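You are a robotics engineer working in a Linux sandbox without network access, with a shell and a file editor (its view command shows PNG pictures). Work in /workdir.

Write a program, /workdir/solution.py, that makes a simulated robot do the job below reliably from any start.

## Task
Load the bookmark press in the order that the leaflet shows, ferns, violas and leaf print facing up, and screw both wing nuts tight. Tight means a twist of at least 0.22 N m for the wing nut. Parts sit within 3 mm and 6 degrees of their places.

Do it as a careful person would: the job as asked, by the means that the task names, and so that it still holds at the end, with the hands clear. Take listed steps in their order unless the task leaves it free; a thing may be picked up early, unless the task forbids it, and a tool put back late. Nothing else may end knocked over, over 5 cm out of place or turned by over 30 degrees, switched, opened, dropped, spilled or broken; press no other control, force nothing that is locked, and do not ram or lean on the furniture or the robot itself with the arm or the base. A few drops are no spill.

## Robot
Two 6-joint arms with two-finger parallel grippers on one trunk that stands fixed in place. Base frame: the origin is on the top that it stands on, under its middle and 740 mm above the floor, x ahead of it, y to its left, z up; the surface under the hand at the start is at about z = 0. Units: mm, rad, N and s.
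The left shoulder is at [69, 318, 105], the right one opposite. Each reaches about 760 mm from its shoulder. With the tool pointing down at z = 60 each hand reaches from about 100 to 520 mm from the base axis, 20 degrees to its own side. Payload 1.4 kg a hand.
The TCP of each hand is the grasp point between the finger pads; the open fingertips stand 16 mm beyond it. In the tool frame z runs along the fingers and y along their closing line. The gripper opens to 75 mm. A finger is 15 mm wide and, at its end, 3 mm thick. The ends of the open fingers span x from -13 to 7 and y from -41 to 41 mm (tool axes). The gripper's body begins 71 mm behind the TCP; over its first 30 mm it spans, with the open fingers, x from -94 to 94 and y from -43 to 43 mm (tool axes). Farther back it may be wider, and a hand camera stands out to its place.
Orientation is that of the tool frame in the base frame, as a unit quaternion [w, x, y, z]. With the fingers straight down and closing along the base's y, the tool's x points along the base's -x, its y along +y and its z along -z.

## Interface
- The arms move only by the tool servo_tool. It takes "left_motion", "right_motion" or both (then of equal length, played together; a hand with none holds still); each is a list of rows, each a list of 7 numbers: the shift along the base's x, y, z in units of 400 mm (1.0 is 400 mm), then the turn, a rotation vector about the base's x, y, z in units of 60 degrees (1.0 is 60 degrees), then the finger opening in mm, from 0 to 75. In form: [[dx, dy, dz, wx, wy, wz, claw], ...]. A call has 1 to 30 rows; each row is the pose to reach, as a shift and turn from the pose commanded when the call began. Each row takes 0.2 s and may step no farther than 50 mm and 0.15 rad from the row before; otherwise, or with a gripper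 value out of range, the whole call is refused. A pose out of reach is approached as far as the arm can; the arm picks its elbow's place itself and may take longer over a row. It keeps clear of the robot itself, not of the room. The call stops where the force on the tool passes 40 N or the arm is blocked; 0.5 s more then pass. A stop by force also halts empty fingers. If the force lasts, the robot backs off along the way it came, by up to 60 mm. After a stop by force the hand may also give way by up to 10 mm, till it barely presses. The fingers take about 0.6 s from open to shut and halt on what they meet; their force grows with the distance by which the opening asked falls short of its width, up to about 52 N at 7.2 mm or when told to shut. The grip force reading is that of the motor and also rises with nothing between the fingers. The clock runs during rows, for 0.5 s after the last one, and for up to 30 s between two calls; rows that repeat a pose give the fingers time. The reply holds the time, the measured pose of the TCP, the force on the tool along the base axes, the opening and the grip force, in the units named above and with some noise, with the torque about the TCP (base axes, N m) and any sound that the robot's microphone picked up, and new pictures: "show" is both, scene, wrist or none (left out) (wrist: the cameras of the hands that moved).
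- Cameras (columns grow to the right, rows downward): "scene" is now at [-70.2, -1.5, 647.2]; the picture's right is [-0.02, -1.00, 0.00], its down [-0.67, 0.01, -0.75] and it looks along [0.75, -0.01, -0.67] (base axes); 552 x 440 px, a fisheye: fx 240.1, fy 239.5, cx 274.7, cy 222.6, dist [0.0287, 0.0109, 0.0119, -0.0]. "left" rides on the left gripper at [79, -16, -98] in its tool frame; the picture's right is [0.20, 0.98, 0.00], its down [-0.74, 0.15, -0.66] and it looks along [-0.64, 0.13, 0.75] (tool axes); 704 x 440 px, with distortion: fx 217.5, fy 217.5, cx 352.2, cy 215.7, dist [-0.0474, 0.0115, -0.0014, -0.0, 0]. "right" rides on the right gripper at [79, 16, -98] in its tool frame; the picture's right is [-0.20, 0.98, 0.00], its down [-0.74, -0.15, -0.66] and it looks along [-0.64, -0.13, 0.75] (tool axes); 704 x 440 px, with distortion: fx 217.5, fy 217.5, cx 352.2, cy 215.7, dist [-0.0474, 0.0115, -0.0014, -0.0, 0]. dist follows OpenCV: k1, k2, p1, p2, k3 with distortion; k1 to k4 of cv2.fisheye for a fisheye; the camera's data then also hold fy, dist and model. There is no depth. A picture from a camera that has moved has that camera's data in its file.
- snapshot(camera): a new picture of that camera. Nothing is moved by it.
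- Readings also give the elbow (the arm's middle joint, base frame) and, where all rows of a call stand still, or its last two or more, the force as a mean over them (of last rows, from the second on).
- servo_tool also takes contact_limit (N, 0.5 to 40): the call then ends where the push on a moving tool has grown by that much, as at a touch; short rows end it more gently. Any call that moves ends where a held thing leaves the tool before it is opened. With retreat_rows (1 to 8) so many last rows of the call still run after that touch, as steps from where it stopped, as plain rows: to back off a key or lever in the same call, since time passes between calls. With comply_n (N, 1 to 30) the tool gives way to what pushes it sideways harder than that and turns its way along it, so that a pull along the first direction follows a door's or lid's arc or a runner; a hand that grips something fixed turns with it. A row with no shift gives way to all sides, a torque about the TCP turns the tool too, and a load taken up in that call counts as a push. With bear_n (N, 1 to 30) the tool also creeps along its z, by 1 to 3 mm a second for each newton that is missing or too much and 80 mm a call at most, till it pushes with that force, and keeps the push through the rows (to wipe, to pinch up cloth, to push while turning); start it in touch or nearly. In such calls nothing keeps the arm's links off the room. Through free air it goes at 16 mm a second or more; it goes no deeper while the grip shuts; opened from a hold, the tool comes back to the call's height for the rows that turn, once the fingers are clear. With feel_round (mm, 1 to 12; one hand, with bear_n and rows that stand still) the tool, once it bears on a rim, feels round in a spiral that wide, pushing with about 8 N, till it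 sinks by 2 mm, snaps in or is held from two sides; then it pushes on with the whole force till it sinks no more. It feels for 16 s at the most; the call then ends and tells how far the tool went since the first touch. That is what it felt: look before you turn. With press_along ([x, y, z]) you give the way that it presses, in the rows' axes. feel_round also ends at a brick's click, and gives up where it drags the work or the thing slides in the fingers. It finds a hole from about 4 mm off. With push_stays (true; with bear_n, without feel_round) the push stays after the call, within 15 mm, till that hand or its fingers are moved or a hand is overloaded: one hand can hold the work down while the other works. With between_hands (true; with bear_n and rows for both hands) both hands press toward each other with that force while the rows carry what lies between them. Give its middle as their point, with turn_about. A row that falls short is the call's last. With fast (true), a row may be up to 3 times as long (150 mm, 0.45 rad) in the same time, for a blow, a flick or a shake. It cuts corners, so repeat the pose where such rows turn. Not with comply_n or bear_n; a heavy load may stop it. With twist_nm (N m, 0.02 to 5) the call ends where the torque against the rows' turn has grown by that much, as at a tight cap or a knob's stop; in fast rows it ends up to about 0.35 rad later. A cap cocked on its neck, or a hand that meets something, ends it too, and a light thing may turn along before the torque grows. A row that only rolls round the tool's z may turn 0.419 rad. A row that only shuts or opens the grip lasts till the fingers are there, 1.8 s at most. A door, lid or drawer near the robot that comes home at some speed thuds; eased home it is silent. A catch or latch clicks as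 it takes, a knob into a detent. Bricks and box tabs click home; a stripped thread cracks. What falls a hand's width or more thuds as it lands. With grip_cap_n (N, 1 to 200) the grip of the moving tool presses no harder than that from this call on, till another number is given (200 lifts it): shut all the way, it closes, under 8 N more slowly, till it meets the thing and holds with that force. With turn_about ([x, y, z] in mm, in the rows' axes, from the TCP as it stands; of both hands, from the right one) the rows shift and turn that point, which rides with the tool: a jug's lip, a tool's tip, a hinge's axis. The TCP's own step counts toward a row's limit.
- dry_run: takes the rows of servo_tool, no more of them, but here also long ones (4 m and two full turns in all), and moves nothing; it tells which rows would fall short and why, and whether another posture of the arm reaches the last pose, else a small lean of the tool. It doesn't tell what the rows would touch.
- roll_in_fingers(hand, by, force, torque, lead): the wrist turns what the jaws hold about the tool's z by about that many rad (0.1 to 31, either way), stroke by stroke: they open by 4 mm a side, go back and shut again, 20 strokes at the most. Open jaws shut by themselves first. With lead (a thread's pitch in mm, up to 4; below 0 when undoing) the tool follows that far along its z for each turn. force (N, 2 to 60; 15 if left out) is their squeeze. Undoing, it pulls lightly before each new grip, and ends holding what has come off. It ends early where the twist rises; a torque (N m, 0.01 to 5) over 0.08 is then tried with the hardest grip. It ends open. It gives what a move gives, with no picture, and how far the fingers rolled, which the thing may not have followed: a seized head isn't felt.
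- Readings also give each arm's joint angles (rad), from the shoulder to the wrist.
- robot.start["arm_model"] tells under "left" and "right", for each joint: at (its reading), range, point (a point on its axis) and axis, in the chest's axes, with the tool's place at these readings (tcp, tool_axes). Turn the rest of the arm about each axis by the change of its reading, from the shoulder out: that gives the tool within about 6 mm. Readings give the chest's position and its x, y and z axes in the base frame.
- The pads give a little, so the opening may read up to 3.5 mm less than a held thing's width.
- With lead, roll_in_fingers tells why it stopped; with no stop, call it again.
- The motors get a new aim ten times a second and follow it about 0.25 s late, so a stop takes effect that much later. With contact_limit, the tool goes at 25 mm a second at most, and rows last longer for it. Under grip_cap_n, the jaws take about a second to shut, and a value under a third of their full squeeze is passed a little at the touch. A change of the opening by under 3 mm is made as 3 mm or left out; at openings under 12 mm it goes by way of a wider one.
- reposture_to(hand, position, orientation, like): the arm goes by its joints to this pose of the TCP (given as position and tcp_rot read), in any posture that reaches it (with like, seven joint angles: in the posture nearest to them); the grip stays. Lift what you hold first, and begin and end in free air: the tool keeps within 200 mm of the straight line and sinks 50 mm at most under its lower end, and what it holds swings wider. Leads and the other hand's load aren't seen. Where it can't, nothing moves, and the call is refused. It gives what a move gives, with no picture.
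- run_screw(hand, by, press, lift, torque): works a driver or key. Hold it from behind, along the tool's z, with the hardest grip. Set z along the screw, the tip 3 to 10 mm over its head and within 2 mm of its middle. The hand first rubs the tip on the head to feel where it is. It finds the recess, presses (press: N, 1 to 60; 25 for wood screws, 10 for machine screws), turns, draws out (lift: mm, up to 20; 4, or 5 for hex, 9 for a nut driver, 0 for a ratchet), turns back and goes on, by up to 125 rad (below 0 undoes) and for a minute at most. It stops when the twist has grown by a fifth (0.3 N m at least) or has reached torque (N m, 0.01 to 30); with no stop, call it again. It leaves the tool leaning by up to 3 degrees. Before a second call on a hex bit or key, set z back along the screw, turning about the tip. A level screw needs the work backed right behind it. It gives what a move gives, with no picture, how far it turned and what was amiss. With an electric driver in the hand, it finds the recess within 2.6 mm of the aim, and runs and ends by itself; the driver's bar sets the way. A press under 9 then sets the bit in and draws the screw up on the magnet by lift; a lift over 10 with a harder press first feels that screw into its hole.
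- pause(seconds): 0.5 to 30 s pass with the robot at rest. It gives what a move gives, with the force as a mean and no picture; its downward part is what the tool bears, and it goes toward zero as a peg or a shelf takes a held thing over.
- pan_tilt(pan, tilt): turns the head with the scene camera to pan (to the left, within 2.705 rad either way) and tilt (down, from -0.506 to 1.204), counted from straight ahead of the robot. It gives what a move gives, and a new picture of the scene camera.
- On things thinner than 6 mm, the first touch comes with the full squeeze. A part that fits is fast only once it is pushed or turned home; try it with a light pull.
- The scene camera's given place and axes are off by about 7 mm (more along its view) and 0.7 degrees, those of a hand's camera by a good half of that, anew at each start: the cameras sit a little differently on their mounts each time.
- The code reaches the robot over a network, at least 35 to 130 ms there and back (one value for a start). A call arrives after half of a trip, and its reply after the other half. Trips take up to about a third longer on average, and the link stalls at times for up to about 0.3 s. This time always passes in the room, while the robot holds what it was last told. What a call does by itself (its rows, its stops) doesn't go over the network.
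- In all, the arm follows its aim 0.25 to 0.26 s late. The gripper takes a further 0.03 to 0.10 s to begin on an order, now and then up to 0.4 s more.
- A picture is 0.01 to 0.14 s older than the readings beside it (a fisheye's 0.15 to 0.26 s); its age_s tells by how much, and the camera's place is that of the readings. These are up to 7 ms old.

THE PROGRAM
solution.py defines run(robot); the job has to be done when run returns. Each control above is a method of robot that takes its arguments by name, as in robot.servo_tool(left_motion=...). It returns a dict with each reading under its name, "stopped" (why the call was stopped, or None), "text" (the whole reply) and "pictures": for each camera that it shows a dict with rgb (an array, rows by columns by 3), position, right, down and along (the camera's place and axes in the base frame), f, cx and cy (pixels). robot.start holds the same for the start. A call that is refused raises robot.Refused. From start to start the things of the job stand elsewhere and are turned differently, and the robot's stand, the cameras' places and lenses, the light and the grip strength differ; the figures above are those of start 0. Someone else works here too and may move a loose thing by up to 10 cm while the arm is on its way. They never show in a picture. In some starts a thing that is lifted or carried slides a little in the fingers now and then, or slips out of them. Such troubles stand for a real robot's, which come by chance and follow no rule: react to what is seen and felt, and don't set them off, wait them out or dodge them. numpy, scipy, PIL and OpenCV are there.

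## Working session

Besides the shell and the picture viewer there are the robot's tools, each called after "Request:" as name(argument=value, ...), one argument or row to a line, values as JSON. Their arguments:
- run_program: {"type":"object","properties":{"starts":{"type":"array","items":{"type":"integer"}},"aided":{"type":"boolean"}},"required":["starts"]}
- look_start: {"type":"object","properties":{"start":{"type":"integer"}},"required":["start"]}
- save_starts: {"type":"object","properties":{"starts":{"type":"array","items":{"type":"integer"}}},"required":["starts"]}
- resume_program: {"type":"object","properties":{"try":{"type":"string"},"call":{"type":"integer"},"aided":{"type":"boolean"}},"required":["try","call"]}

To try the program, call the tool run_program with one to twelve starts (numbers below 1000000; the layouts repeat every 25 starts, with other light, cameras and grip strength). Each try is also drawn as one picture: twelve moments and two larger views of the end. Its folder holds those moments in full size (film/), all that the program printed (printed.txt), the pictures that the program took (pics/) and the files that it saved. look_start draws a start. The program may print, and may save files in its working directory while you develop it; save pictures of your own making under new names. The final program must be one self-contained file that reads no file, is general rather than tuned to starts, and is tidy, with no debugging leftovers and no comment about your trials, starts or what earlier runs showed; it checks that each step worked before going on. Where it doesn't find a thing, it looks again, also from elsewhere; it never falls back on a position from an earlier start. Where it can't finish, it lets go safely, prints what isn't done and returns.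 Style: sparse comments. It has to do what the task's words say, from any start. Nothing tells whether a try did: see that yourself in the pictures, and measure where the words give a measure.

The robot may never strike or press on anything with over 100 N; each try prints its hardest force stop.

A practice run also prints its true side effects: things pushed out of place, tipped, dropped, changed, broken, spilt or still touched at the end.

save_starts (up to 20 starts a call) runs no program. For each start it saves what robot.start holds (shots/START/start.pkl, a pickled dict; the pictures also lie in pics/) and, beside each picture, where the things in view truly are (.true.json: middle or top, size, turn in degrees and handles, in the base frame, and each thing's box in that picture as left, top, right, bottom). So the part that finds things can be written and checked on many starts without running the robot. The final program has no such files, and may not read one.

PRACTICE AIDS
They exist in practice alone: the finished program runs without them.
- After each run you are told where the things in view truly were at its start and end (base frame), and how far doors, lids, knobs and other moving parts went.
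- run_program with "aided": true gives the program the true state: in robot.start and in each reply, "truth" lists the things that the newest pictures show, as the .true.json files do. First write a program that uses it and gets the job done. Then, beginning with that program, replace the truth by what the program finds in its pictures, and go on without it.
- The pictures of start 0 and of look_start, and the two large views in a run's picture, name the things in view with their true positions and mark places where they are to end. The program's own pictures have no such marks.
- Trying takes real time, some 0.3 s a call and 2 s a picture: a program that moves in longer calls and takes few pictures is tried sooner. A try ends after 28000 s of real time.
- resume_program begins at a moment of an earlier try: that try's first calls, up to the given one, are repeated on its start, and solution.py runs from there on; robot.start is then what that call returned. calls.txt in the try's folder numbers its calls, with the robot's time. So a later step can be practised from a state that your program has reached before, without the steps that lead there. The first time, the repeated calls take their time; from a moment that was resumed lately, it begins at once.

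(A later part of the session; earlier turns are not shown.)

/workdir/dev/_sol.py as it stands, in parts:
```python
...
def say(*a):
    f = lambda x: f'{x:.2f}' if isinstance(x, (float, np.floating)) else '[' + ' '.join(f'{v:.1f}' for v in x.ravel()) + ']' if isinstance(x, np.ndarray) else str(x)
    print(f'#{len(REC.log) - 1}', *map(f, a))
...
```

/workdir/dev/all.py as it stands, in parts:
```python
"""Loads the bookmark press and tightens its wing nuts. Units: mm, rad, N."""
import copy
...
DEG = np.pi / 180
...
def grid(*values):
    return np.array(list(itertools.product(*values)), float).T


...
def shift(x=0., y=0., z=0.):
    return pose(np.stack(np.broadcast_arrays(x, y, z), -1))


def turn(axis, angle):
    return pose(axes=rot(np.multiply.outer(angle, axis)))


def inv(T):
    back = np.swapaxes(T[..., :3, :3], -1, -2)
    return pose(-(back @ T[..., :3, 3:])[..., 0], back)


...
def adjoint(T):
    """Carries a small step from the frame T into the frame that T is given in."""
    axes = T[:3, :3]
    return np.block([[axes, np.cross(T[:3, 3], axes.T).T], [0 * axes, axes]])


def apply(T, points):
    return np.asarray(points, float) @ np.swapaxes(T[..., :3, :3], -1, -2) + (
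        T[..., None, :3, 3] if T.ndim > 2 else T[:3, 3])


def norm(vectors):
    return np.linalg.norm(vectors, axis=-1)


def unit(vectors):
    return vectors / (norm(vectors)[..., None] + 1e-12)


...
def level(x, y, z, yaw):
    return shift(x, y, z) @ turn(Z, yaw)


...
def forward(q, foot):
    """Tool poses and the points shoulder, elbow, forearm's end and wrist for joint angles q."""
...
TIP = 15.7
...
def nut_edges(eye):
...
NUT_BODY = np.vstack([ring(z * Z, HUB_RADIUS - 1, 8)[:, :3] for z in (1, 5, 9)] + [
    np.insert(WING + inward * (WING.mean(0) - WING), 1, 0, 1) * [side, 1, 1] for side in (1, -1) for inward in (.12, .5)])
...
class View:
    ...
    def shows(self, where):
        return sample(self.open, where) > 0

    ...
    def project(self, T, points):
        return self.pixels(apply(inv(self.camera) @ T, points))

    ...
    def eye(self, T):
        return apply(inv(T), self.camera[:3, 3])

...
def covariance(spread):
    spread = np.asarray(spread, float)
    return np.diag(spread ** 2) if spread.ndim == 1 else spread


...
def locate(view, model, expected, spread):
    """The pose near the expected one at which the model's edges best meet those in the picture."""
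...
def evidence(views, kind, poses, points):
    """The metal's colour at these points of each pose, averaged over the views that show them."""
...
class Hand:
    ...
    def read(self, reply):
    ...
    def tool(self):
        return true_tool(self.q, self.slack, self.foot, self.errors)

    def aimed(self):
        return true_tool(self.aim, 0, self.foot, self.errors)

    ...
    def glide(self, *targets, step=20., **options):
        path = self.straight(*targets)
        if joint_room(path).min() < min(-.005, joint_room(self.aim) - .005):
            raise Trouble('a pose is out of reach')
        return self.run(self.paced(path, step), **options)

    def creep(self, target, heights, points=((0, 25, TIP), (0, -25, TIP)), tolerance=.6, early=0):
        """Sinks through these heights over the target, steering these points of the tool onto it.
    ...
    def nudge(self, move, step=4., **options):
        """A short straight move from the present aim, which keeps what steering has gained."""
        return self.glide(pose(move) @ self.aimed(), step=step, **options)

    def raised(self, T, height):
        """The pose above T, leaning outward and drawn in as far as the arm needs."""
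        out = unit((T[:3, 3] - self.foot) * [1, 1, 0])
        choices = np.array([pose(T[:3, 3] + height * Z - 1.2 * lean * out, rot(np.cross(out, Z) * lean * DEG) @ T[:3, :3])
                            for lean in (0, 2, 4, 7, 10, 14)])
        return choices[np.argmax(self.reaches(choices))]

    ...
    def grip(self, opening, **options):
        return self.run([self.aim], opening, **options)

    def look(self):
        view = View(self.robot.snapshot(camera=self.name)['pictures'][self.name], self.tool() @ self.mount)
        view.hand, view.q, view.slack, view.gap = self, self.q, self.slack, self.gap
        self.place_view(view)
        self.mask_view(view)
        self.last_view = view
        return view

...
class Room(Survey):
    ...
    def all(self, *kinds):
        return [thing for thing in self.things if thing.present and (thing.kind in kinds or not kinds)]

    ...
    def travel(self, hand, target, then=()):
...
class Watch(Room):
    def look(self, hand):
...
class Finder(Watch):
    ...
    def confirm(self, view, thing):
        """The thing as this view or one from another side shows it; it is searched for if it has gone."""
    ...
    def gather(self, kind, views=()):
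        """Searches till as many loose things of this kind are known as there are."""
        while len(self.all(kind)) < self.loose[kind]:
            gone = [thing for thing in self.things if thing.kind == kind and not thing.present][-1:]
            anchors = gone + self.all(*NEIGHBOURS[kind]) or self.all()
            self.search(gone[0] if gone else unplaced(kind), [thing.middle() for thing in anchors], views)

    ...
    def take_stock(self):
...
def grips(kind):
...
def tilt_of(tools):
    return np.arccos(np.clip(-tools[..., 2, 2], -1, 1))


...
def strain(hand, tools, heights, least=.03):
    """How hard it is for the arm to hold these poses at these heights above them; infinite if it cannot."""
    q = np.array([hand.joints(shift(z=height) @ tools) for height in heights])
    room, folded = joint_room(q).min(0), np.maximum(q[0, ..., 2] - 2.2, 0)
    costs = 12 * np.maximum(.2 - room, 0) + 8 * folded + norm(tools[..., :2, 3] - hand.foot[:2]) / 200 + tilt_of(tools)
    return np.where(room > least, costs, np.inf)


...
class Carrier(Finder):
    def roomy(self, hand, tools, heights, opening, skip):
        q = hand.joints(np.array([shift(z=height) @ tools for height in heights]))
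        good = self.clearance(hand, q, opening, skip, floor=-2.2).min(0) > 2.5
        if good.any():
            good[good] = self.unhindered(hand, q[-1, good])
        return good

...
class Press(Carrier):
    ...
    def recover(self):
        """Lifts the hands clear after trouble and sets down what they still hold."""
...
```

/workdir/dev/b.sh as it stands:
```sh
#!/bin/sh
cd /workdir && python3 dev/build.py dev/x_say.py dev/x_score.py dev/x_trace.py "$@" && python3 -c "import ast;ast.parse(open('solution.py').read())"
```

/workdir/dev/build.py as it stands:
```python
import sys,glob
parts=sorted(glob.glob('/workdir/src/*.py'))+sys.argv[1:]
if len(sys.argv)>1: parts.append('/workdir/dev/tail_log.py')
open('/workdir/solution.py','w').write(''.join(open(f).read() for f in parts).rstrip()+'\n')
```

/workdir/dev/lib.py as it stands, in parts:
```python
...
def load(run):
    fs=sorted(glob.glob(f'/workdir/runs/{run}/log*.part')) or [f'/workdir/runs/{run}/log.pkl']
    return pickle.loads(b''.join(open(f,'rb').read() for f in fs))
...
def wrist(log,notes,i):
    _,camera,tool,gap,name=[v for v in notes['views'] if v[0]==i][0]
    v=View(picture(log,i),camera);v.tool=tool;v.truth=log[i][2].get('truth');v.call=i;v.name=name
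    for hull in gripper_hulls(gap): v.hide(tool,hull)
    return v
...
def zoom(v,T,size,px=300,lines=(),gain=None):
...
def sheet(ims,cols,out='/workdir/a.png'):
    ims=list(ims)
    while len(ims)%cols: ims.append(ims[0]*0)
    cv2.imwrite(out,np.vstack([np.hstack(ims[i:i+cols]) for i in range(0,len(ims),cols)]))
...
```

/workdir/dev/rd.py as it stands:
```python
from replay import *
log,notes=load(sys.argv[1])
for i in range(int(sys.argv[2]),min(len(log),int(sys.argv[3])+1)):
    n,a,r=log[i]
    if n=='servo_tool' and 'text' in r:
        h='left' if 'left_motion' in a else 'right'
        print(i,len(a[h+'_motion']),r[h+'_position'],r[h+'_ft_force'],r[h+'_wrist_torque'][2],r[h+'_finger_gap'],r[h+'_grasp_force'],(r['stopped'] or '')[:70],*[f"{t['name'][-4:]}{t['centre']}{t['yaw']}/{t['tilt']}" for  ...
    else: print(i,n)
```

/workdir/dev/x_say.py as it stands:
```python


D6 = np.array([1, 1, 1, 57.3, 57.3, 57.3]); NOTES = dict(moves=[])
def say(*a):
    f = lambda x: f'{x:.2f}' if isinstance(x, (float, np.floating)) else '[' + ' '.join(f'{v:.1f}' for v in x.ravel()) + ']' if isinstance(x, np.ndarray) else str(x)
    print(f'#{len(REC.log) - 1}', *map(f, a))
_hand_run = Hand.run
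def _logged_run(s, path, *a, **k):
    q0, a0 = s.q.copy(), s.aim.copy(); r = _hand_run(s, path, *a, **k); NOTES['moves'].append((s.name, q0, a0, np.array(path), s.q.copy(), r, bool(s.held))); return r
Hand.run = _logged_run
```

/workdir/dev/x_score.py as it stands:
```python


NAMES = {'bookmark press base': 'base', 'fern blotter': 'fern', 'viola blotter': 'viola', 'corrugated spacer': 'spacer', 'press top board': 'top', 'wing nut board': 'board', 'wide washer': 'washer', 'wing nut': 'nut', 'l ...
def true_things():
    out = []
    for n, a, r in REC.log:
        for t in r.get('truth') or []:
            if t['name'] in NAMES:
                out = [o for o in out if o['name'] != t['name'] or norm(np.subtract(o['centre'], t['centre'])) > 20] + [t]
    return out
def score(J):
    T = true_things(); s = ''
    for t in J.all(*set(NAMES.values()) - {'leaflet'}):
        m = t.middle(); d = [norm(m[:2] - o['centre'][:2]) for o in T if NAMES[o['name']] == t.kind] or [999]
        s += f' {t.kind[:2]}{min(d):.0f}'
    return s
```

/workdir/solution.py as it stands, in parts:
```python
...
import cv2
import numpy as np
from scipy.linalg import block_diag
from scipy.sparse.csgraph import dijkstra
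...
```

```bash
cd /workdir/dev; cat > v5.py <<'E'
from lib import *
import os
ims=[]
for run in sorted(os.listdir('../runs')):
    if run[:3] not in sys.argv[1:]: continue
    log,notes=load(run)
    for k,l in enumerate(notes['lines']):
        w=l.split()
        if w[1:3]==['picked','True'] and float(w[3])<12:
            c=int(w[0][1:]);v=wrist(log,notes,c);gap=float(w[3]);best=[]
            nxt=[x[0] for x in notes['views'] if x[0]>c];v2=wrist(log,notes,nxt[0]);v3=wrist(log,notes,nxt[1])
            end,dz,dx,p=grid((0,np.pi),np.arange(-3,8,.5),np.arange(-4,4.1,1),np.arange(-24,25,6)*DEG)
            G=shift(dx,0,TIP+dz)@turn(Y,p)@inv(level(0,0,5,0)@turn(X,np.pi/2)@turn(Z,end))
            m=(evidence([v],'nut',v.tool@G,NUT_BODY)-.35*v.shows(v.project(v.tool@G,NUT_BODY))).mean(1)+(evidence([v2],'nut',v2.tool@G,NUT_BODY)-.35*v2.shows(v2.project(v2.tool@G,NUT_BODY))).mean(1)
            g=G[m.argmax()];carry=adjoint(inv(g)@shift(z=TIP));out=[]
            for u in (v,v2):
                f=locate(u,nut_edges,u.tool@g,carry@covariance([1,.4,1.5,1*DEG,6*DEG,1*DEG])@carry.T);out+=[apply(inv(u.tool)@f.pose,5*Z)-TIP*Z,round(f.score,2)]
            P=apply(v3.tool,TIP*Z);n=min([t for t in v3.truth if t['name']=='wing nut'],key=lambda t:norm(P[:2]-t['centre'][:2]),default=None)
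            print(run,c,gap,notes['lines'][k-2].split()[-1],*out,n and (n['centre'][2],n['tilt']))
            im=zoom(v2,v2.tool@shift(z=TIP),60,260,[apply(inv(v2.tool@shift(z=TIP))@f.pose,nut_edges(v2.eye(f.pose))[:,:3])]);cv2.putText(im,f'{run[9:]} {c}',(4,16),0,.55,(0,0,255),2);ims.append(im)
sheet(ims[:18],6)
E
python3 v5.py 038 039; python3 rd.py 039_start21 701 706
```

```text
038_start10 258 9.8 -0.02 [-3.03 -0.55  5.55] 0.54 [-3.04 -0.79  5.4 ] 0.68 (10.0, 0)
038_start10 519 9.8 0.22 [ 0.57 -0.13 -1.9 ] 0.42 [ 0.84 -0.25 -1.8 ] 0.51 (10.0, 0)
038_start3 566 9.9 0.10 [-1.3   0.13  3.56] 0.46 [-1.59  0.37  4.25] 0.45 (10.0, 0)
038_start4 321 9.5 -3.39 [0.13 0.36 6.96] 0.52 [-0.32  0.37  7.31] 0.59 (10.0, 0)
038_start4 674 9.8 0.09 [-0.89 -0.42  2.44] 0.71 [-0.96 -0.21  2.56] 0.71 (72.0, 31)
038_start7 272 9.9 0.00 [-1.16  0.34  1.17] 0.46 [-1.4   0.36  0.71] 0.48 (10.0, 0)
038_start7 609 9.8 0.16 [-2.31  0.31  4.01] 0.53 [-2.33  0.39  4.4 ] 0.48 (10.0, 0)
039_start16 299 9.7 1.74 [-3.13  0.28  5.12] 0.77 [-3.11  0.27  5.23] 0.59 (10.0, 0)
039_start16 592 9.7 0.23 [-2.05  0.43  5.34] 0.69 [-2.    0.32  4.49] 0.58 (10.0, 0)
039_start18 666 9.6 1.36 [0.08 0.24 7.06] 0.66 [0.14 0.37 6.72] 0.64 (10.0, 0)
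039_start21 648 9.9 0.77 [-3.4   0.24  4.55] 0.52 [-3.48  0.58  4.91] 0.67 (10.0, 0)
039_start22 300 9.5 -0.05 [-3.49  0.55  5.61] 0.61 [-3.41  0.55  5.19] 0.66 (10.0, 0)
039_start22 583 9.8 -0.62 [-2.34  0.02  4.2 ] 0.51 [-2.65  0.01  4.72] 0.56 (10.0, 0)
039_start24 555 9.8 0.01 [-4.14  0.04  6.36] 0.44 [-3.84  0.03  6.6 ] 0.5 (70.0, 28)
039_start6 567 9.8 1.57 [-3.23  0.02  6.24] 0.46 [-2.98  0.02  6.33] 0.41 (10.0, 0)
701 3 [103.6, 149.2, 78.7] [1.0, -0.7, 0.2] -0.03 57.7 0.1 
702 2 [103.7, 149.0, 79.1] [1.1, -1.1, 0.6] 0.04 38.3 56.1 
703 3 [104.6, 149.2, 78.1] [-0.4, -0.3, 14.3] -0.07 38.3 56.2 
704 25 [103.9, 151.7, 75.4] [-0.2, -1.0, 13.8] 0.06 38.3 56.0 
705 3 [103.8, 151.8, 75.1] [0.1, -0.6, 13.3] 0.04 38.3 56.3 
706 4 [103.8, 151.8, 75.1] [1.0, -0.3, 12.6] 0.02 38.3 56.0 
```

View /workdir/a.png

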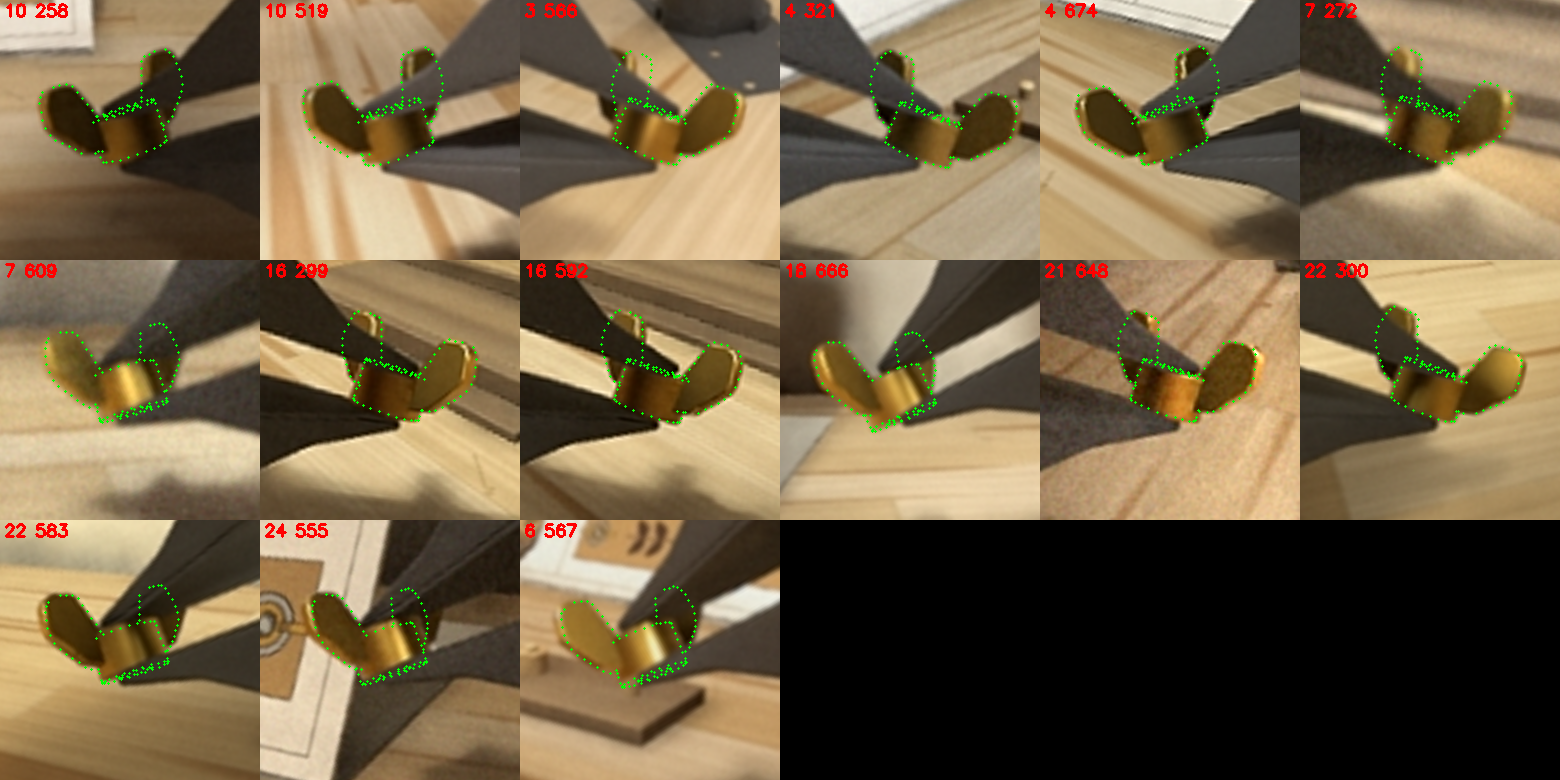

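```bash
cd /workdir; cat > dev/x_wedge.py <<'E'


def run(robot):
    J = Press(robot); J.take_stock(); rng = np.random.default_rng(1)
    def nut_z(h):
        P = h.tool()[:3, 3]; n = min([t for t in REC.truth if t['name'] == 'wing nut'], key=lambda t: norm(P[:2] - t['centre'][:2])); return n['centre'][2], n['tilt']
    for trial in range(40):
        try:
            J.gather('nut'); g = grips('nut')[1]; best = []
            for n in J.all('nut'):
                for h in J.hands:
                    if h.calibrated:
                        c = strain(h, n.pose @ g.tools, (0, 14, 40)) + g.costs; ok = np.flatnonzero(np.isfinite(c) & (tilt_of(n.pose @ g.tools) < .7)); ok = ok[J.roomy(h, n.pose @ g.tools[ok], (0, 14), 30, [n])]
                        best += [(c[k], n, h, g.tools[k]) for k in ok]
            if not best: break
            _, n, h, tool = min(best, key=lambda b: b[0])
            d, x, f = (-1, 1, 2.5, 4)[trial % 4], rng.uniform(-1.5, 1.5), (18, 7)[trial // 4 % 2]
            h.opening = 42; J.travel(h, h.raised(n.pose @ tool, 40)); v = J.look(h); n = J.confirm(v, n)
            if v is not h.last_view: continue
            T = n.pose @ tool @ shift(x, 0, 2.8 - d); h.opening = 26; h.creep(T, (14, 9, 5, 2, 0)); e = (inv(T) @ h.tool())[:3, 3]
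            h.grip(0, grip_cap_n=f, may_stop=True); gap = h.gap; h.grip(30, may_stop=True); h.glide(shift(z=30) @ T, may_stop=True); h.look(); z = nut_z(h); out = [z]
            for way in (0, 1, 2, 3, 3):
                if z[0] < 20: break
                side = np.sign((inv(T) @ n.pose)[1, 2]); away = unit(side * T[:3, 1] * [1, 1, 0])
                h.glide(shift(z=8) @ T, shift(z=-(1, 3, 5, 7)[way]) @ T, step=5., may_stop=True); F = h.force[2]
                h.nudge(10 * away, 3., may_stop=True); h.glide(shift(z=30) @ T, may_stop=True); h.look(); z = nut_z(h); out.append((F, z[0]))
            say(f'd {d - e[2]:.1f} x {x + e[0]:.1f} f {f} gap {gap}', *out)
        except Trouble as e: J.recover()
    h = [h for h in J.hands if h.calibrated][0]; h.glide(h.raised(h.aimed(), 30))
    for k in range(2):
        r = h.reply; say(r[h.name + '_position'], r[h.name + '_tcp_rot'], forward(h.aim, h.foot)[0][:3, 3], r['time'])
        r = robot.reposture_to(hand=h.name, position=r[h.name + '_position'], orientation=r[h.name + '_tcp_rot'], like=r[h.name + '_joint angles']); h.aim = h.q.copy(); h.read(r)
        say(r[h.name + '_position'], r[h.name + '_tcp_rot'], r['time'], r['stopped'], r['text'][-300:] if not k else '')
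        h.nudge(20 * Z); h.nudge(-20 * Z)
E
dev/b.sh dev/x_wedge.py
```

```text
(no output)
```

Request:
run_program(
  starts=[8],
  aided=true,
)

```text
start 8: the program ran to its end; ended at 787 s after 550 calls; force stops 0; side effects: none; picture: runs/040_start8/film.png
truly, at the start (base frame, mm): bookmark press base middle [337.0, -218.0, 29.0], turned -41.0 degrees; fern blotter middle [245.0, 29.0, 18.0], turned 41.0 degrees; corrugated spacer middle [422.0, -410.0, 18.0], turned 72.0 degrees; viola blotter middle [298.0, -31.0, 18.0], turned 41.0 degrees; corrugated spacer middle [193.0, 89.0, 18.0], turned 41.0 degrees; press top board middle [498.0, -434.0, 22.0], turned 72.0 degrees; wide washer middle [387.0, -148.0, 19.0], turned -44.0 degrees; wide washer middle [418.0, -178.0, 19.0], turned -44.0 degrees; wing nut middle [187.0, -217.0, 9.0], turned 120.0 degrees; wing nut middle [494.0, -152.0, 9.0], turned 15.0 degrees; wing nut board middle [403.0, -163.0, 10.0], turned -44.0 degrees; press board rest middle [460.0, -422.0, 8.0], turned -18.0 degrees; yard pothos middle [199.0, 489.0, 87.0], turned -50.0 degrees; blotter rest middle [245.0, 29.0, 8.0], turned -49.0 degrees; leaflet middle [576.0, 9.0, 133.0], turned -44.0 degrees
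truly, at the end (base frame, mm): bookmark press base middle [337.0, -218.0, 29.0], turned -41.0 degrees; fern blotter middle [245.0, 29.0, 18.0], turned 41.0 degrees; corrugated spacer middle [422.0, -410.0, 18.0], turned 72.0 degrees; viola blotter middle [298.0, -31.0, 18.0], turned 41.0 degrees; corrugated spacer middle [193.0, 89.0, 18.0], turned 41.0 degrees; press top board middle [498.0, -434.0, 22.0], turned 72.0 degrees; wide washer middle [418.0, -178.0, 19.0], turned -44.0 degrees; wing nut middle [187.0, -217.0, 9.0], turned 120.0 degrees; wing nut middle [499.0, -159.0, 7.0], turned 10.0 degrees; wing nut board middle [403.0, -163.0, 10.0], turned -44.0 degrees; leaflet middle [576.0, 9.0, 133.0], turned -44.0 degrees; press board rest middle [460.0, -422.0, 8.0], turned -18.0 degrees; blotter rest middle [245.0, 29.0, 8.0], turned -49.0 degrees; yard pothos middle [199.0, 489.0, 87.0], turned -50.0 degrees
#49 search spacer
#86 search top
#115 d -2.8 x 1.5 f 18 gap 10.0 (8.0, 90)
#126 d 0.9 x 1.4 f 18 gap 9.4 (8.0, 90)
#137 d 3.0 x -1.3 f 18 gap 9.4 (8.0, 90)
#148 d 4.6 x 1.0 f 18 gap 9.6 (8.0, 90)
#159 d -2.6 x 0.0 f 7 gap 9.9 (8.0, 90)
#170 d -0.2 x 0.2 f 7 gap 9.9 (8.0, 90)
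#181 d 2.3 x 1.5 f 7 gap 9.8 (8.0, 90)
#192 d 2.5 x 0.7 f 7 gap 9.6 (8.0, 90)
#203 d -2.6 x 0.5 f 18 gap 9.9 (8.0, 90)
#214 d 1.4 x -2.2 f 18 gap 9.8 (8.0, 90)
#225 d 2.6 x 1.6 f 18 gap 9.6 (8.0, 90)
#236 d 2.2 x 1.0 f 18 gap 9.8 (8.0, 90)
#247 d 0.4 x -0.9 f 7 gap 9.8 (8.0, 90)
#258 d 0.3 x 1.2 f 7 gap 9.6 (8.0, 90)
#269 d 3.0 x -1.1 f 7 gap 9.9 (8.0, 90)
#280 d 3.2 x 0.8 f 7 gap 9.4 (8.0, 90)
#291 d -1.5 x -0.6 f 18 gap 9.6 (8.0, 90)
#302 d 1.4 x -0.0 f 18 gap 9.6 (8.0, 90)
#313 d 2.1 x -0.6 f 18 gap 9.8 (8.0, 90)
#324 d 3.4 x -1.3 f 18 gap 9.6 (8.0, 90)
#335 d -0.2 x 0.3 f 7 gap 9.4 (8.0, 90)
#346 d 1.8 x -1.4 f 7 gap 9.9 (8.0, 90)
#357 d 1.3 x -0.1 f 7 gap 9.8 (8.0, 90)
#368 d 4.9 x 1.0 f 7 gap 9.4 (8.0, 90)
#379 d -0.8 x 1.9 f 18 gap 9.8 (8.0, 90)
#390 d 0.1 x 0.9 f 18 gap 9.8 (8.0, 90)
#401 d 3.1 x -0.8 f 18 gap 9.4 (8.0, 90)
#412 d 4.8 x -0.3 f 18 gap 9.6 (8.0, 90)
#423 d -2.7 x -0.5 f 7 gap 9.9 (8.0, 90)
#434 d 0.8 x 1.3 f 7 gap 9.8 (8.0, 90)
#445 d 2.4 x 0.5 f 7 gap 9.6 (8.0, 90)
#456 d 3.3 x -0.9 f 7 gap 9.4 (8.0, 90)
#467 d -1.0 x 0.7 f 18 gap 9.8 (8.0, 90)
#478 d 2.4 x 1.0 f 18 gap 9.6 (8.0, 90)
#489 d 2.2 x 0.4 f 18 gap 9.8 (8.0, 90)
#500 d 3.4 x 1.4 f 18 gap 9.4 (7.0, 123)
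#504 search nut
#521 d 0.1 x -0.2 f 7 gap 10.3 (7.0, 123)
#532 d 2.4 x -0.3 f 7 gap 9.9 (7.0, 123)
#543 d 4.7 x -0.9 f 7 gap 9.9 (7.0, 123)
#544 [361.3, 226.2, 147.6] [-0.025, 0.916, 0.39, 0.088] [361.8 226.2 149.2] 776.30
#545 [361.3, 226.4, 147.5] [-0.025, 0.916, 0.39, 0.088] 777.10 None : [0.02, -0.02, 0.01]
right_finger_gap: 29.8
right_grasp_force: 0.0
right_joint angles: [0.131, 0.895, 0.0, 0.913, 1.244, 1.037, -0.084]
right_elbow: [284.1, -270.0, 270.2]
chest position: [0.0, 0.1, 105.0]
chest axes: [[1.0, 0.0, 0.0], [0.0, 1.0, 0.0], [0.0, 0.0, 1.0]]
head pan, tilt: [-0.148, 1.0]
#547 [361.8, 226.0, 148.2] [-0.025, 0.916, 0.39, 0.088] [361.3 226.2 147.6] 781.50
#548 [361.8, 226.1, 148.2] [-0.025, 0.916, 0.39, 0.088] 782.30 None 
cpu 149 MB 564
```

```bash
cd /workdir/dev; python3 rd.py 039_start24 548 571 nut; cat > mk24.py <<'E'
from lib import *
log,notes=load('039_start24')
calls={i:(log[i][0],log[i][1]) for i in range(553,571)}
open('../solution.py','w').write('import numpy as np\nC='+repr(calls)+'''
def run(robot):
    def do(i,**k):
        n,a=C[i];return getattr(robot,n)(**dict(a,**k))
    def mv(d=(0,0,0),w=(0,0,0),g=30,n=4,**k): return robot.servo_tool(left_motion=[[*(np.array(d)*min(i+1,n)/n/400),*(np.array(w)*min(i+1,n)/n/60),g] for i in range(n+1)],**k)
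    def see(tag):
        r=robot.snapshot(camera='left');print(tag,[(t['centre'],t['tilt'],t['yaw']) for t in r['truth'] if t['name']=='wing nut' and t['centre'][1]<200])
'''+sys.argv[1]+'\n')
E
python3 mk24.py "
    do(553);mv();mv((0,0,20));see('table');mv((0,0,-20))
    do(553);do(554);see('lifted');mv((0,0,-35),g=0);mv();see('opened')
"
```

```text
548 6 [455.8, 136.0, 46.1] [3.1, -2.5, 0.6] 0.01 26.3 0.0   nut[459.0, 138.0, 9.0]78.0/90
549 1 [454.1, 136.7, 36.9] [1.6, -1.0, 0.6] 0.01 26.3 0.0   nut[459.0, 138.0, 9.0]78.0/90
550 1 [455.4, 135.8, 33.8] [0.6, -0.4, 0.4] 0.02 26.3 0.0   nut[459.0, 138.0, 9.0]78.0/90
551 1 [454.8, 135.1, 29.9] [1.7, -1.1, 0.3] 0.0 26.3 0.1   nut[459.0, 138.0, 9.0]78.0/90
552 1 [454.5, 135.7, 27.5] [-0.7, 0.2, 0.5] -0.02 26.3 0.1   nut[459.0, 138.0, 9.0]78.0/90
553 2 [452.7, 135.6, 24.9] [0.0, 0.9, -1.0] 0.0 9.8 29.3   nut[457.0, 138.0, 9.0]78.0/91
554 7 [455.9, 136.1, 69.8] [-0.4, 0.0, -1.1] -0.01 9.8 29.8   nut[460.0, 136.0, 53.0]78.0/91
555 snapshot
556 3 [250.8, -299.5, 150.7] [0.8, 0.5, 0.5] 0.02 75.0 0.1 
557 14 [303.6, -42.0, 95.7] [0.9, -4.6, 0.5] -0.04 9.8 29.4   nut[319.0, -35.0, 82.0]107.0/47
558 5 [297.0, -96.5, 68.9] [-0.7, -0.4, 0.5] 0.02 9.8 29.5   nut[315.0, -90.0, 59.0]104.0/31
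559 snapshot
560 6 [295.8, -98.1, 37.3] [1.3, -0.1, -0.5] -0.02 9.8 29.5   nut[315.0, -91.0, 27.0]104.0/31
561 1 [294.8, -97.5, 27.0] [-0.1, -0.8, -0.7] 0.02 9.8 29.6   nut[314.0, -90.0, 16.0]104.0/30
562 1 [294.6, -98.6, 24.4] [0.4, 4.8, 0.1] 0.02 9.8 29.3   nut[314.0, -91.0, 14.0]104.0/30
563 1 [295.3, -98.8, 23.4] [0.8, 0.8, 0.3] 0.05 9.8 29.4   nut[314.0, -91.0, 14.0]104.0/30
564 2 [294.6, -98.7, 23.9] [0.5, 2.2, 0.7] -0.04 14.6 0.0   nut[316.0, -91.0, 16.0]104.0/29
565 2 [295.7, -99.3, 26.4] [-0.3, -0.2, 0.5] -0.03 19.6 0.0   nut[318.0, -91.0, 20.0]104.0/28
566 2 [295.9, -99.3, 27.9] [-0.6, -2.2, 1.9] -0.03 24.4 0.1   nut[319.0, -91.0, 24.0]104.0/28
567 2 [296.9, -99.1, 30.7] [0.7, 0.5, -0.9] 0.03 30.5 0.0   nut[321.0, -91.0, 30.0]104.0/28
568 4 [280.6, -100.9, 40.2] [0.3, 5.4, -0.3] -0.01 30.5 0.2   nut[305.0, -93.0, 39.0]104.0/28
569 4 [280.3, -100.4, 66.1] [0.0, -0.4, -0.1] 0.0 42.3 0.0   nut[307.0, -93.0, 70.0]104.0/28
570 snapshot
571 3 [250.8, -299.5, 150.7] [0.4, 0.8, 0.2] 0.04 75.0 0.0 
```

Request:
resume_program(
  try="039_start24",
  call=552,
  aided=true,
)

```text
start 24: the program ran to its end; ended at 910 s after 11 calls; force stops 1, the hardest at 40 N; side effects: none; picture: runs/041_start24/film.png
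truly, at the start (base frame, mm): bookmark press base middle [342.0, 211.0, 29.0], turned -131.0 degrees; fern blotter middle [588.0, 350.0, 18.0], turned -69.0 degrees; corrugated spacer middle [279.0, 50.0, 18.0], turned -52.0 degrees; viola blotter middle [513.0, 322.0, 18.0], turned -69.0 degrees; corrugated spacer middle [663.0, 379.0, 18.0], turned -69.0 degrees; press top board middle [278.0, 285.0, 6.0], turned -138.0 degrees; wide washer middle [415.0, 182.0, 19.0], turned -135.0 degrees; wide washer middle [384.0, 151.0, 19.0], turned -135.0 degrees; wing nut middle [459.0, 138.0, 9.0], turned 78.0 degrees; wing nut middle [425.0, 63.0, 9.0], turned -162.0 degrees; wing nut board middle [400.0, 166.0, 10.0], turned -135.0 degrees; yard pilea middle [199.0, -475.0, 98.0], turned 153.0 degrees; blotter rest middle [588.0, 350.0, 8.0], turned -159.0 degrees; press board rest middle [248.0, 25.0, 8.0], turned -142.0 degrees; leaflet middle [563.0, -29.0, 133.0], turned -142.0 degrees
truly, at the end (base frame, mm): bookmark press base middle [330.0, 239.0, 29.0], turned -142.0 degrees; fern blotter middle [331.0, 239.0, 20.0], turned -142.0 degrees; corrugated spacer middle [330.0, 240.0, 24.0], turned 38.0 degrees; viola blotter middle [330.0, 239.0, 28.0], turned 38.0 degrees; corrugated spacer middle [331.0, 239.0, 32.0], turned -142.0 degrees; press top board middle [330.0, 239.0, 40.0], turned -142.0 degrees; wide washer middle [266.0, 189.0, 47.0], turned -136.0 degrees; wide washer middle [395.0, 290.0, 47.0], turned 170.0 degrees; wing nut middle [459.0, 138.0, 9.0], turned 78.0 degrees; wing nut middle [395.0, 290.0, 58.0], turned -42.0 degrees; wing nut board middle [400.0, 166.0, 10.0], turned -135.0 degrees; yard pilea middle [199.0, -475.0, 98.0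], turned 153.0 degrees; blotter rest middle [588.0, 350.0, 8.0], turned -159.0 degrees; press board rest middle [248.0, 25.0, 8.0], turned -142.0 degrees; leaflet middle [563.0, -29.0, 133.0], turned -142.0 degrees
table [([459.0, 138.0, 9.0], 90, 78.0)]
lifted [([459.0, 138.0, 9.0], 90, 78.0)]
opened [([459.0, 138.0, 9.0], 90, 78.0)]
```

```bash
cd /workdir/dev; python3 - <<'E'
from lib import *
import os
for run in sorted(os.listdir('../runs')):
    if run[:3] not in ('038','039'): continue
    log,notes=load(run);s=run
    for k,l in enumerate(notes['lines']):
        w=l.split()
        if w[1]=='creep' and 'picked' in notes['lines'][min(k+2,len(notes['lines'])-1)]:
            i=int(w[0][1:]);h='left' if 'left_motion' in log[i][1] else 'right';d=np.subtract(log[i+1][2][h+'_position'],log[i][2][h+'_position']);s+=f' {float(w[3]):.1f}:{d[2]:.1f}/{norm(d[:2]):.1f}'
    print(s)
E
python3 mk24.py "
    for i in range(553,570): do(i)
    see('end')
"
```

```text
038_start10 -1.0:-0.7/0.8 0.2:-0.7/0.3 0.2:-1.0/0.9 -0.3:2.5/1.5 -0.2:-1.0/1.8 -0.5:-0.8/1.0 -0.1:-1.0/0.6 -0.0:-0.9/0.4 -0.4:-1.4/0.4 0.2:-2.8/0.5 -0.5:-2.0/1.0
038_start3 0.1:-0.8/0.5 0.3:-2.5/0.4 -0.1:-1.2/0.5 0.8:-2.5/0.8 0.7:-2.4/0.5 0.1:-1.3/0.6 0.7:-1.2/0.6 1.0:-3.4/0.2 0.9:-2.2/0.4 0.3:-1.3/0.6 0.1:-1.8/1.2 0.0:0.1/0.1
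038_start4 1.1:1.6/1.4 -0.5:0.0/0.1 -0.1:-2.1/0.3 -0.3:-1.2/0.5 -0.5:-0.4/0.5 0.4:-2.1/0.6 -0.2:-3.4/0.4 -3.4:4.3/0.8 0.0:-1.7/1.1 0.1:0.2/1.3
038_start7 -0.7:-1.6/0.2 0.2:2.1/1.6 -0.6:-1.6/0.6 -0.3:-0.5/0.8 2.8:-5.3/1.7 -1.0:-0.9/0.8 -0.3:-2.0/0.4 -0.1:-1.7/0.9 0.0:-2.0/0.1 -0.2:-1.6/1.1 0.2:-0.5/1.7
039_start16 -1.5:3.2/0.3 -0.2:-1.0/0.7 0.2:-2.0/0.5 -0.5:1.2/0.4 0.1:-2.3/0.9 -0.4:-1.8/1.3 0.7:-2.2/0.2 1.7:-3.8/0.8 0.2:-1.0/0.5 0.2:-1.4/0.3 0.3:-2.0/1.1
039_start18 0.9:3.2/1.2 -0.0:-1.4/0.3 1.2:0.3/0.8 4.0:-3.1/1.8 0.9:-1.7/0.6 -1.0:-0.1/0.1 0.8:-2.6/1.1 0.3:-0.4/0.9 0.7:-1.8/1.1 1.4:1.1/0.5 1.4:-2.3/0.9 -1.1:0.9/1.2
039_start21 -0.4:-1.1/0.9 -0.8:-0.5/0.5 0.9:-2.1/0.3 0.5:-0.7/0.9 0.1:-2.1/1.0 -0.1:-0.1/1.2 0.3:-3.7/0.5 0.7:-3.0/0.2 -0.5:-0.3/1.9 0.6:-0.9/1.3 0.8:-2.4/0.8 0.4:-2.5/1.5
039_start22 -0.0:-1.0/1.0 -0.2:0.2/0.8 0.3:-1.5/0.5 -0.2:-1.4/1.2 0.2:-1.3/0.9 -0.5:-1.3/0.5 -0.3:-2.3/0.2 0.2:-2.7/1.7 -0.1:-0.7/0.8 -0.4:-0.9/0.9 1.1:-2.1/1.3 -0.6:-1.4/1.1 -0.4:-1.9/0.9 0.7:-1.4/0.6
039_start24 -2.3:-0.4/0.3 0.2:-2.1/0.5 3.7:-3.3/0.0 -1.7:-0.2/0.1 -0.3:-1.0/0.2 -0.1:-2.0/0.6 0.5:-2.0/0.6 0.9:-1.4/0.8 -0.3:-1.5/0.9 0.0:-2.6/1.8
039_start6 1.7:-1.2/0.1 -1.0:-1.0/1.0 -0.5:-2.6/1.5 1.3:-0.3/0.7 0.4:-0.9/0.8 0.5:-2.4/0.9 0.1:-2.6/0.9 -0.5:-0.1/1.2 0.3:-1.6/1.5 1.6:-0.4/0.6 -0.3:-0.3/0.1
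```

Request:
resume_program(
  try="039_start24",
  call=552,
  aided=true,
)

```text
start 24: the program ran to its end; ended at 917 s after 18 calls; force stops 1, the hardest at 40 N; side effects: yd press top is still touched; picture: runs/042_start24/film.png
truly, at the start (base frame, mm): bookmark press base middle [342.0, 211.0, 29.0], turned -131.0 degrees; fern blotter middle [588.0, 350.0, 18.0], turned -69.0 degrees; corrugated spacer middle [279.0, 50.0, 18.0], turned -52.0 degrees; viola blotter middle [513.0, 322.0, 18.0], turned -69.0 degrees; corrugated spacer middle [663.0, 379.0, 18.0], turned -69.0 degrees; press top board middle [278.0, 285.0, 6.0], turned -138.0 degrees; wide washer middle [415.0, 182.0, 19.0], turned -135.0 degrees; wide washer middle [384.0, 151.0, 19.0], turned -135.0 degrees; wing nut middle [459.0, 138.0, 9.0], turned 78.0 degrees; wing nut middle [425.0, 63.0, 9.0], turned -162.0 degrees; wing nut board middle [400.0, 166.0, 10.0], turned -135.0 degrees; yard pilea middle [199.0, -475.0, 98.0], turned 153.0 degrees; blotter rest middle [588.0, 350.0, 8.0], turned -159.0 degrees; press board rest middle [248.0, 25.0, 8.0], turned -142.0 degrees; leaflet middle [563.0, -29.0, 133.0], turned -142.0 degrees
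truly, at the end (base frame, mm): bookmark press base middle [204.0, -1.0, 29.0], turned -130.0 degrees; fern blotter middle [204.0, -1.0, 20.0], turned -130.0 degrees; corrugated spacer middle [203.0, -1.0, 24.0], turned 50.0 degrees; viola blotter middle [204.0, -2.0, 28.0], turned 50.0 degrees; corrugated spacer middle [204.0, -1.0, 32.0], turned -130.0 degrees; press top board middle [204.0, -2.0, 40.0], turned -130.0 degrees; wide washer middle [152.0, -64.0, 47.0], turned -130.0 degrees; wide washer middle [256.0, 62.0, 47.0], turned -177.0 degrees; wing nut middle [459.0, 138.0, 9.0], turned 78.0 degrees; wing nut middle [256.0, 61.0, 58.0], turned -30.0 degrees; press board rest middle [293.0, -46.0, 8.0], turned -131.0 degrees; yard pilea middle [199.0, -475.0, 98.0], turned 153.0 degrees; wing nut board middle [400.0, 166.0, 10.0], turned -135.0 degrees; leaflet middle [566.0, -34.0, 133.0], turned -140.0 degrees
end [([459.0, 138.0, 9.0], 90, 78.0), ([256.0, 61.0, 58.0], 0, -30.0)]
```

```bash
cd /workdir; sed -n 560,570p runs/039_start24/calls.txt | cut -c1-140
```

```text
560 909.5 s servo_tool
561 910.4 s servo_tool
562 911.2 s servo_tool
563 912.1 s servo_tool
564 913.0 s servo_tool
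565 915.4 s servo_tool
566 917.6 s servo_tool
567 917.8 s snapshot
568 920.9 s servo_tool
569 924.5 s servo_tool
570 926.1 s servo_tool
```

```bash
cd /workdir; ls; ls dev src 2>/dev/null; wc -l src/* dev/src/* 2>/dev/null; cat dev/b.sh; cat dev/build.py; cat dev/ed.py; df -h /workdir | tail -1; nproc
```

```text
a.png
b.png
dev
maps.png
maps.py
pics
runs
shots
solution.py
src
start0
survey.py
dev:
_sol.py
all.py
b.sh
b.txt
build.py
c1.py
c2.py
cal0.pkl
cal2.pkl
cal4.pkl
cal5.pkl
cal8.pkl
cal9.pkl
e1.py
e10.py
e11.py
e12.py
e13.py
e14.py
e2.py
e3.py
e4.py
e5.py
e6.py
e7.py
e8.py
e9.py
ed.py
grid.py
kin0.py
leaf.py
lib.py
looks.pkl
mk24.py
mont.py
n1.py
o1.py
o2.py
old_plates.py
p1.py
rd.py
replay.py
self.pkl
store.pkl
t1.py
t10.py
t11.py
t12.py
t13.py
t14.py
t15.py
t16.py
t17.py
t18.py
t19.py
t2.py
t20.py
t21.py
t3.py
t4.py
t5.py
t6.py
t7.py
t8.py
t9.py
tail_log.py
trace.txt
v0.py
v1.py
v2.py
v3.py
v4.py
v5.py
v6.py
v7.py
v8.py
w1.py
w2.py
w3.py
x_exp.py
x_explore.py
x_lib.py
x_more.py
x_nuts.py
x_nuts2.py
x_say.py
x_score.py
x_shape.py
x_trace.py
x_truth.py
x_wedge.py

src:
a_geometry.py
b_models.py
c_vision.py
d_search.py
e_hand.py
f_survey.py
g_room.py
h_watch.py
i_find.py
j_carry.py
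k_press.py
   177 src/a_geometry.py
   164 src/b_models.py
   200 src/c_vision.py
   183 src/d_search.py
   188 src/e_hand.py
   149 src/f_survey.py
   153 src/g_room.py
   118 src/h_watch.py
   269 src/i_find.py
   303 src/j_carry.py
   364 src/k_press.py
  2268 total
#!/bin/sh
cd /workdir && python3 dev/build.py dev/x_say.py dev/x_score.py dev/x_trace.py "$@" && python3 -c "import ast;ast.parse(open('solution.py').read())"
import sys,glob
parts=sorted(glob.glob('/workdir/src/*.py'))+sys.argv[1:]
if len(sys.argv)>1: parts.append('/workdir/dev/tail_log.py')
open('/workdir/solution.py','w').write(''.join(open(f).read() for f in parts).rstrip()+'\n')
def edit(p,*pairs):
    p='/workdir/src/'+p if '/' not in p else p;s=open(p).read()
    for a,b in zip(pairs[::2],pairs[1::2]):
        assert s.count(a)==1,(p,a,s.count(a))
        s=s.replace(a,b)
    open(p,'w').write(s)
def cut(p,a,b,new=''):
    p='/workdir/src/'+p if '/' not in p else p;s=open(p).read();assert s.count(a)==1,(a,s.count(a));i=s.index(a);j=s.index(b,i) if b else len(s)
    open(p,'w').write(s[:i]+new+s[j:])
/dev/vda        252G  4.3G   77G   6% /
2
```

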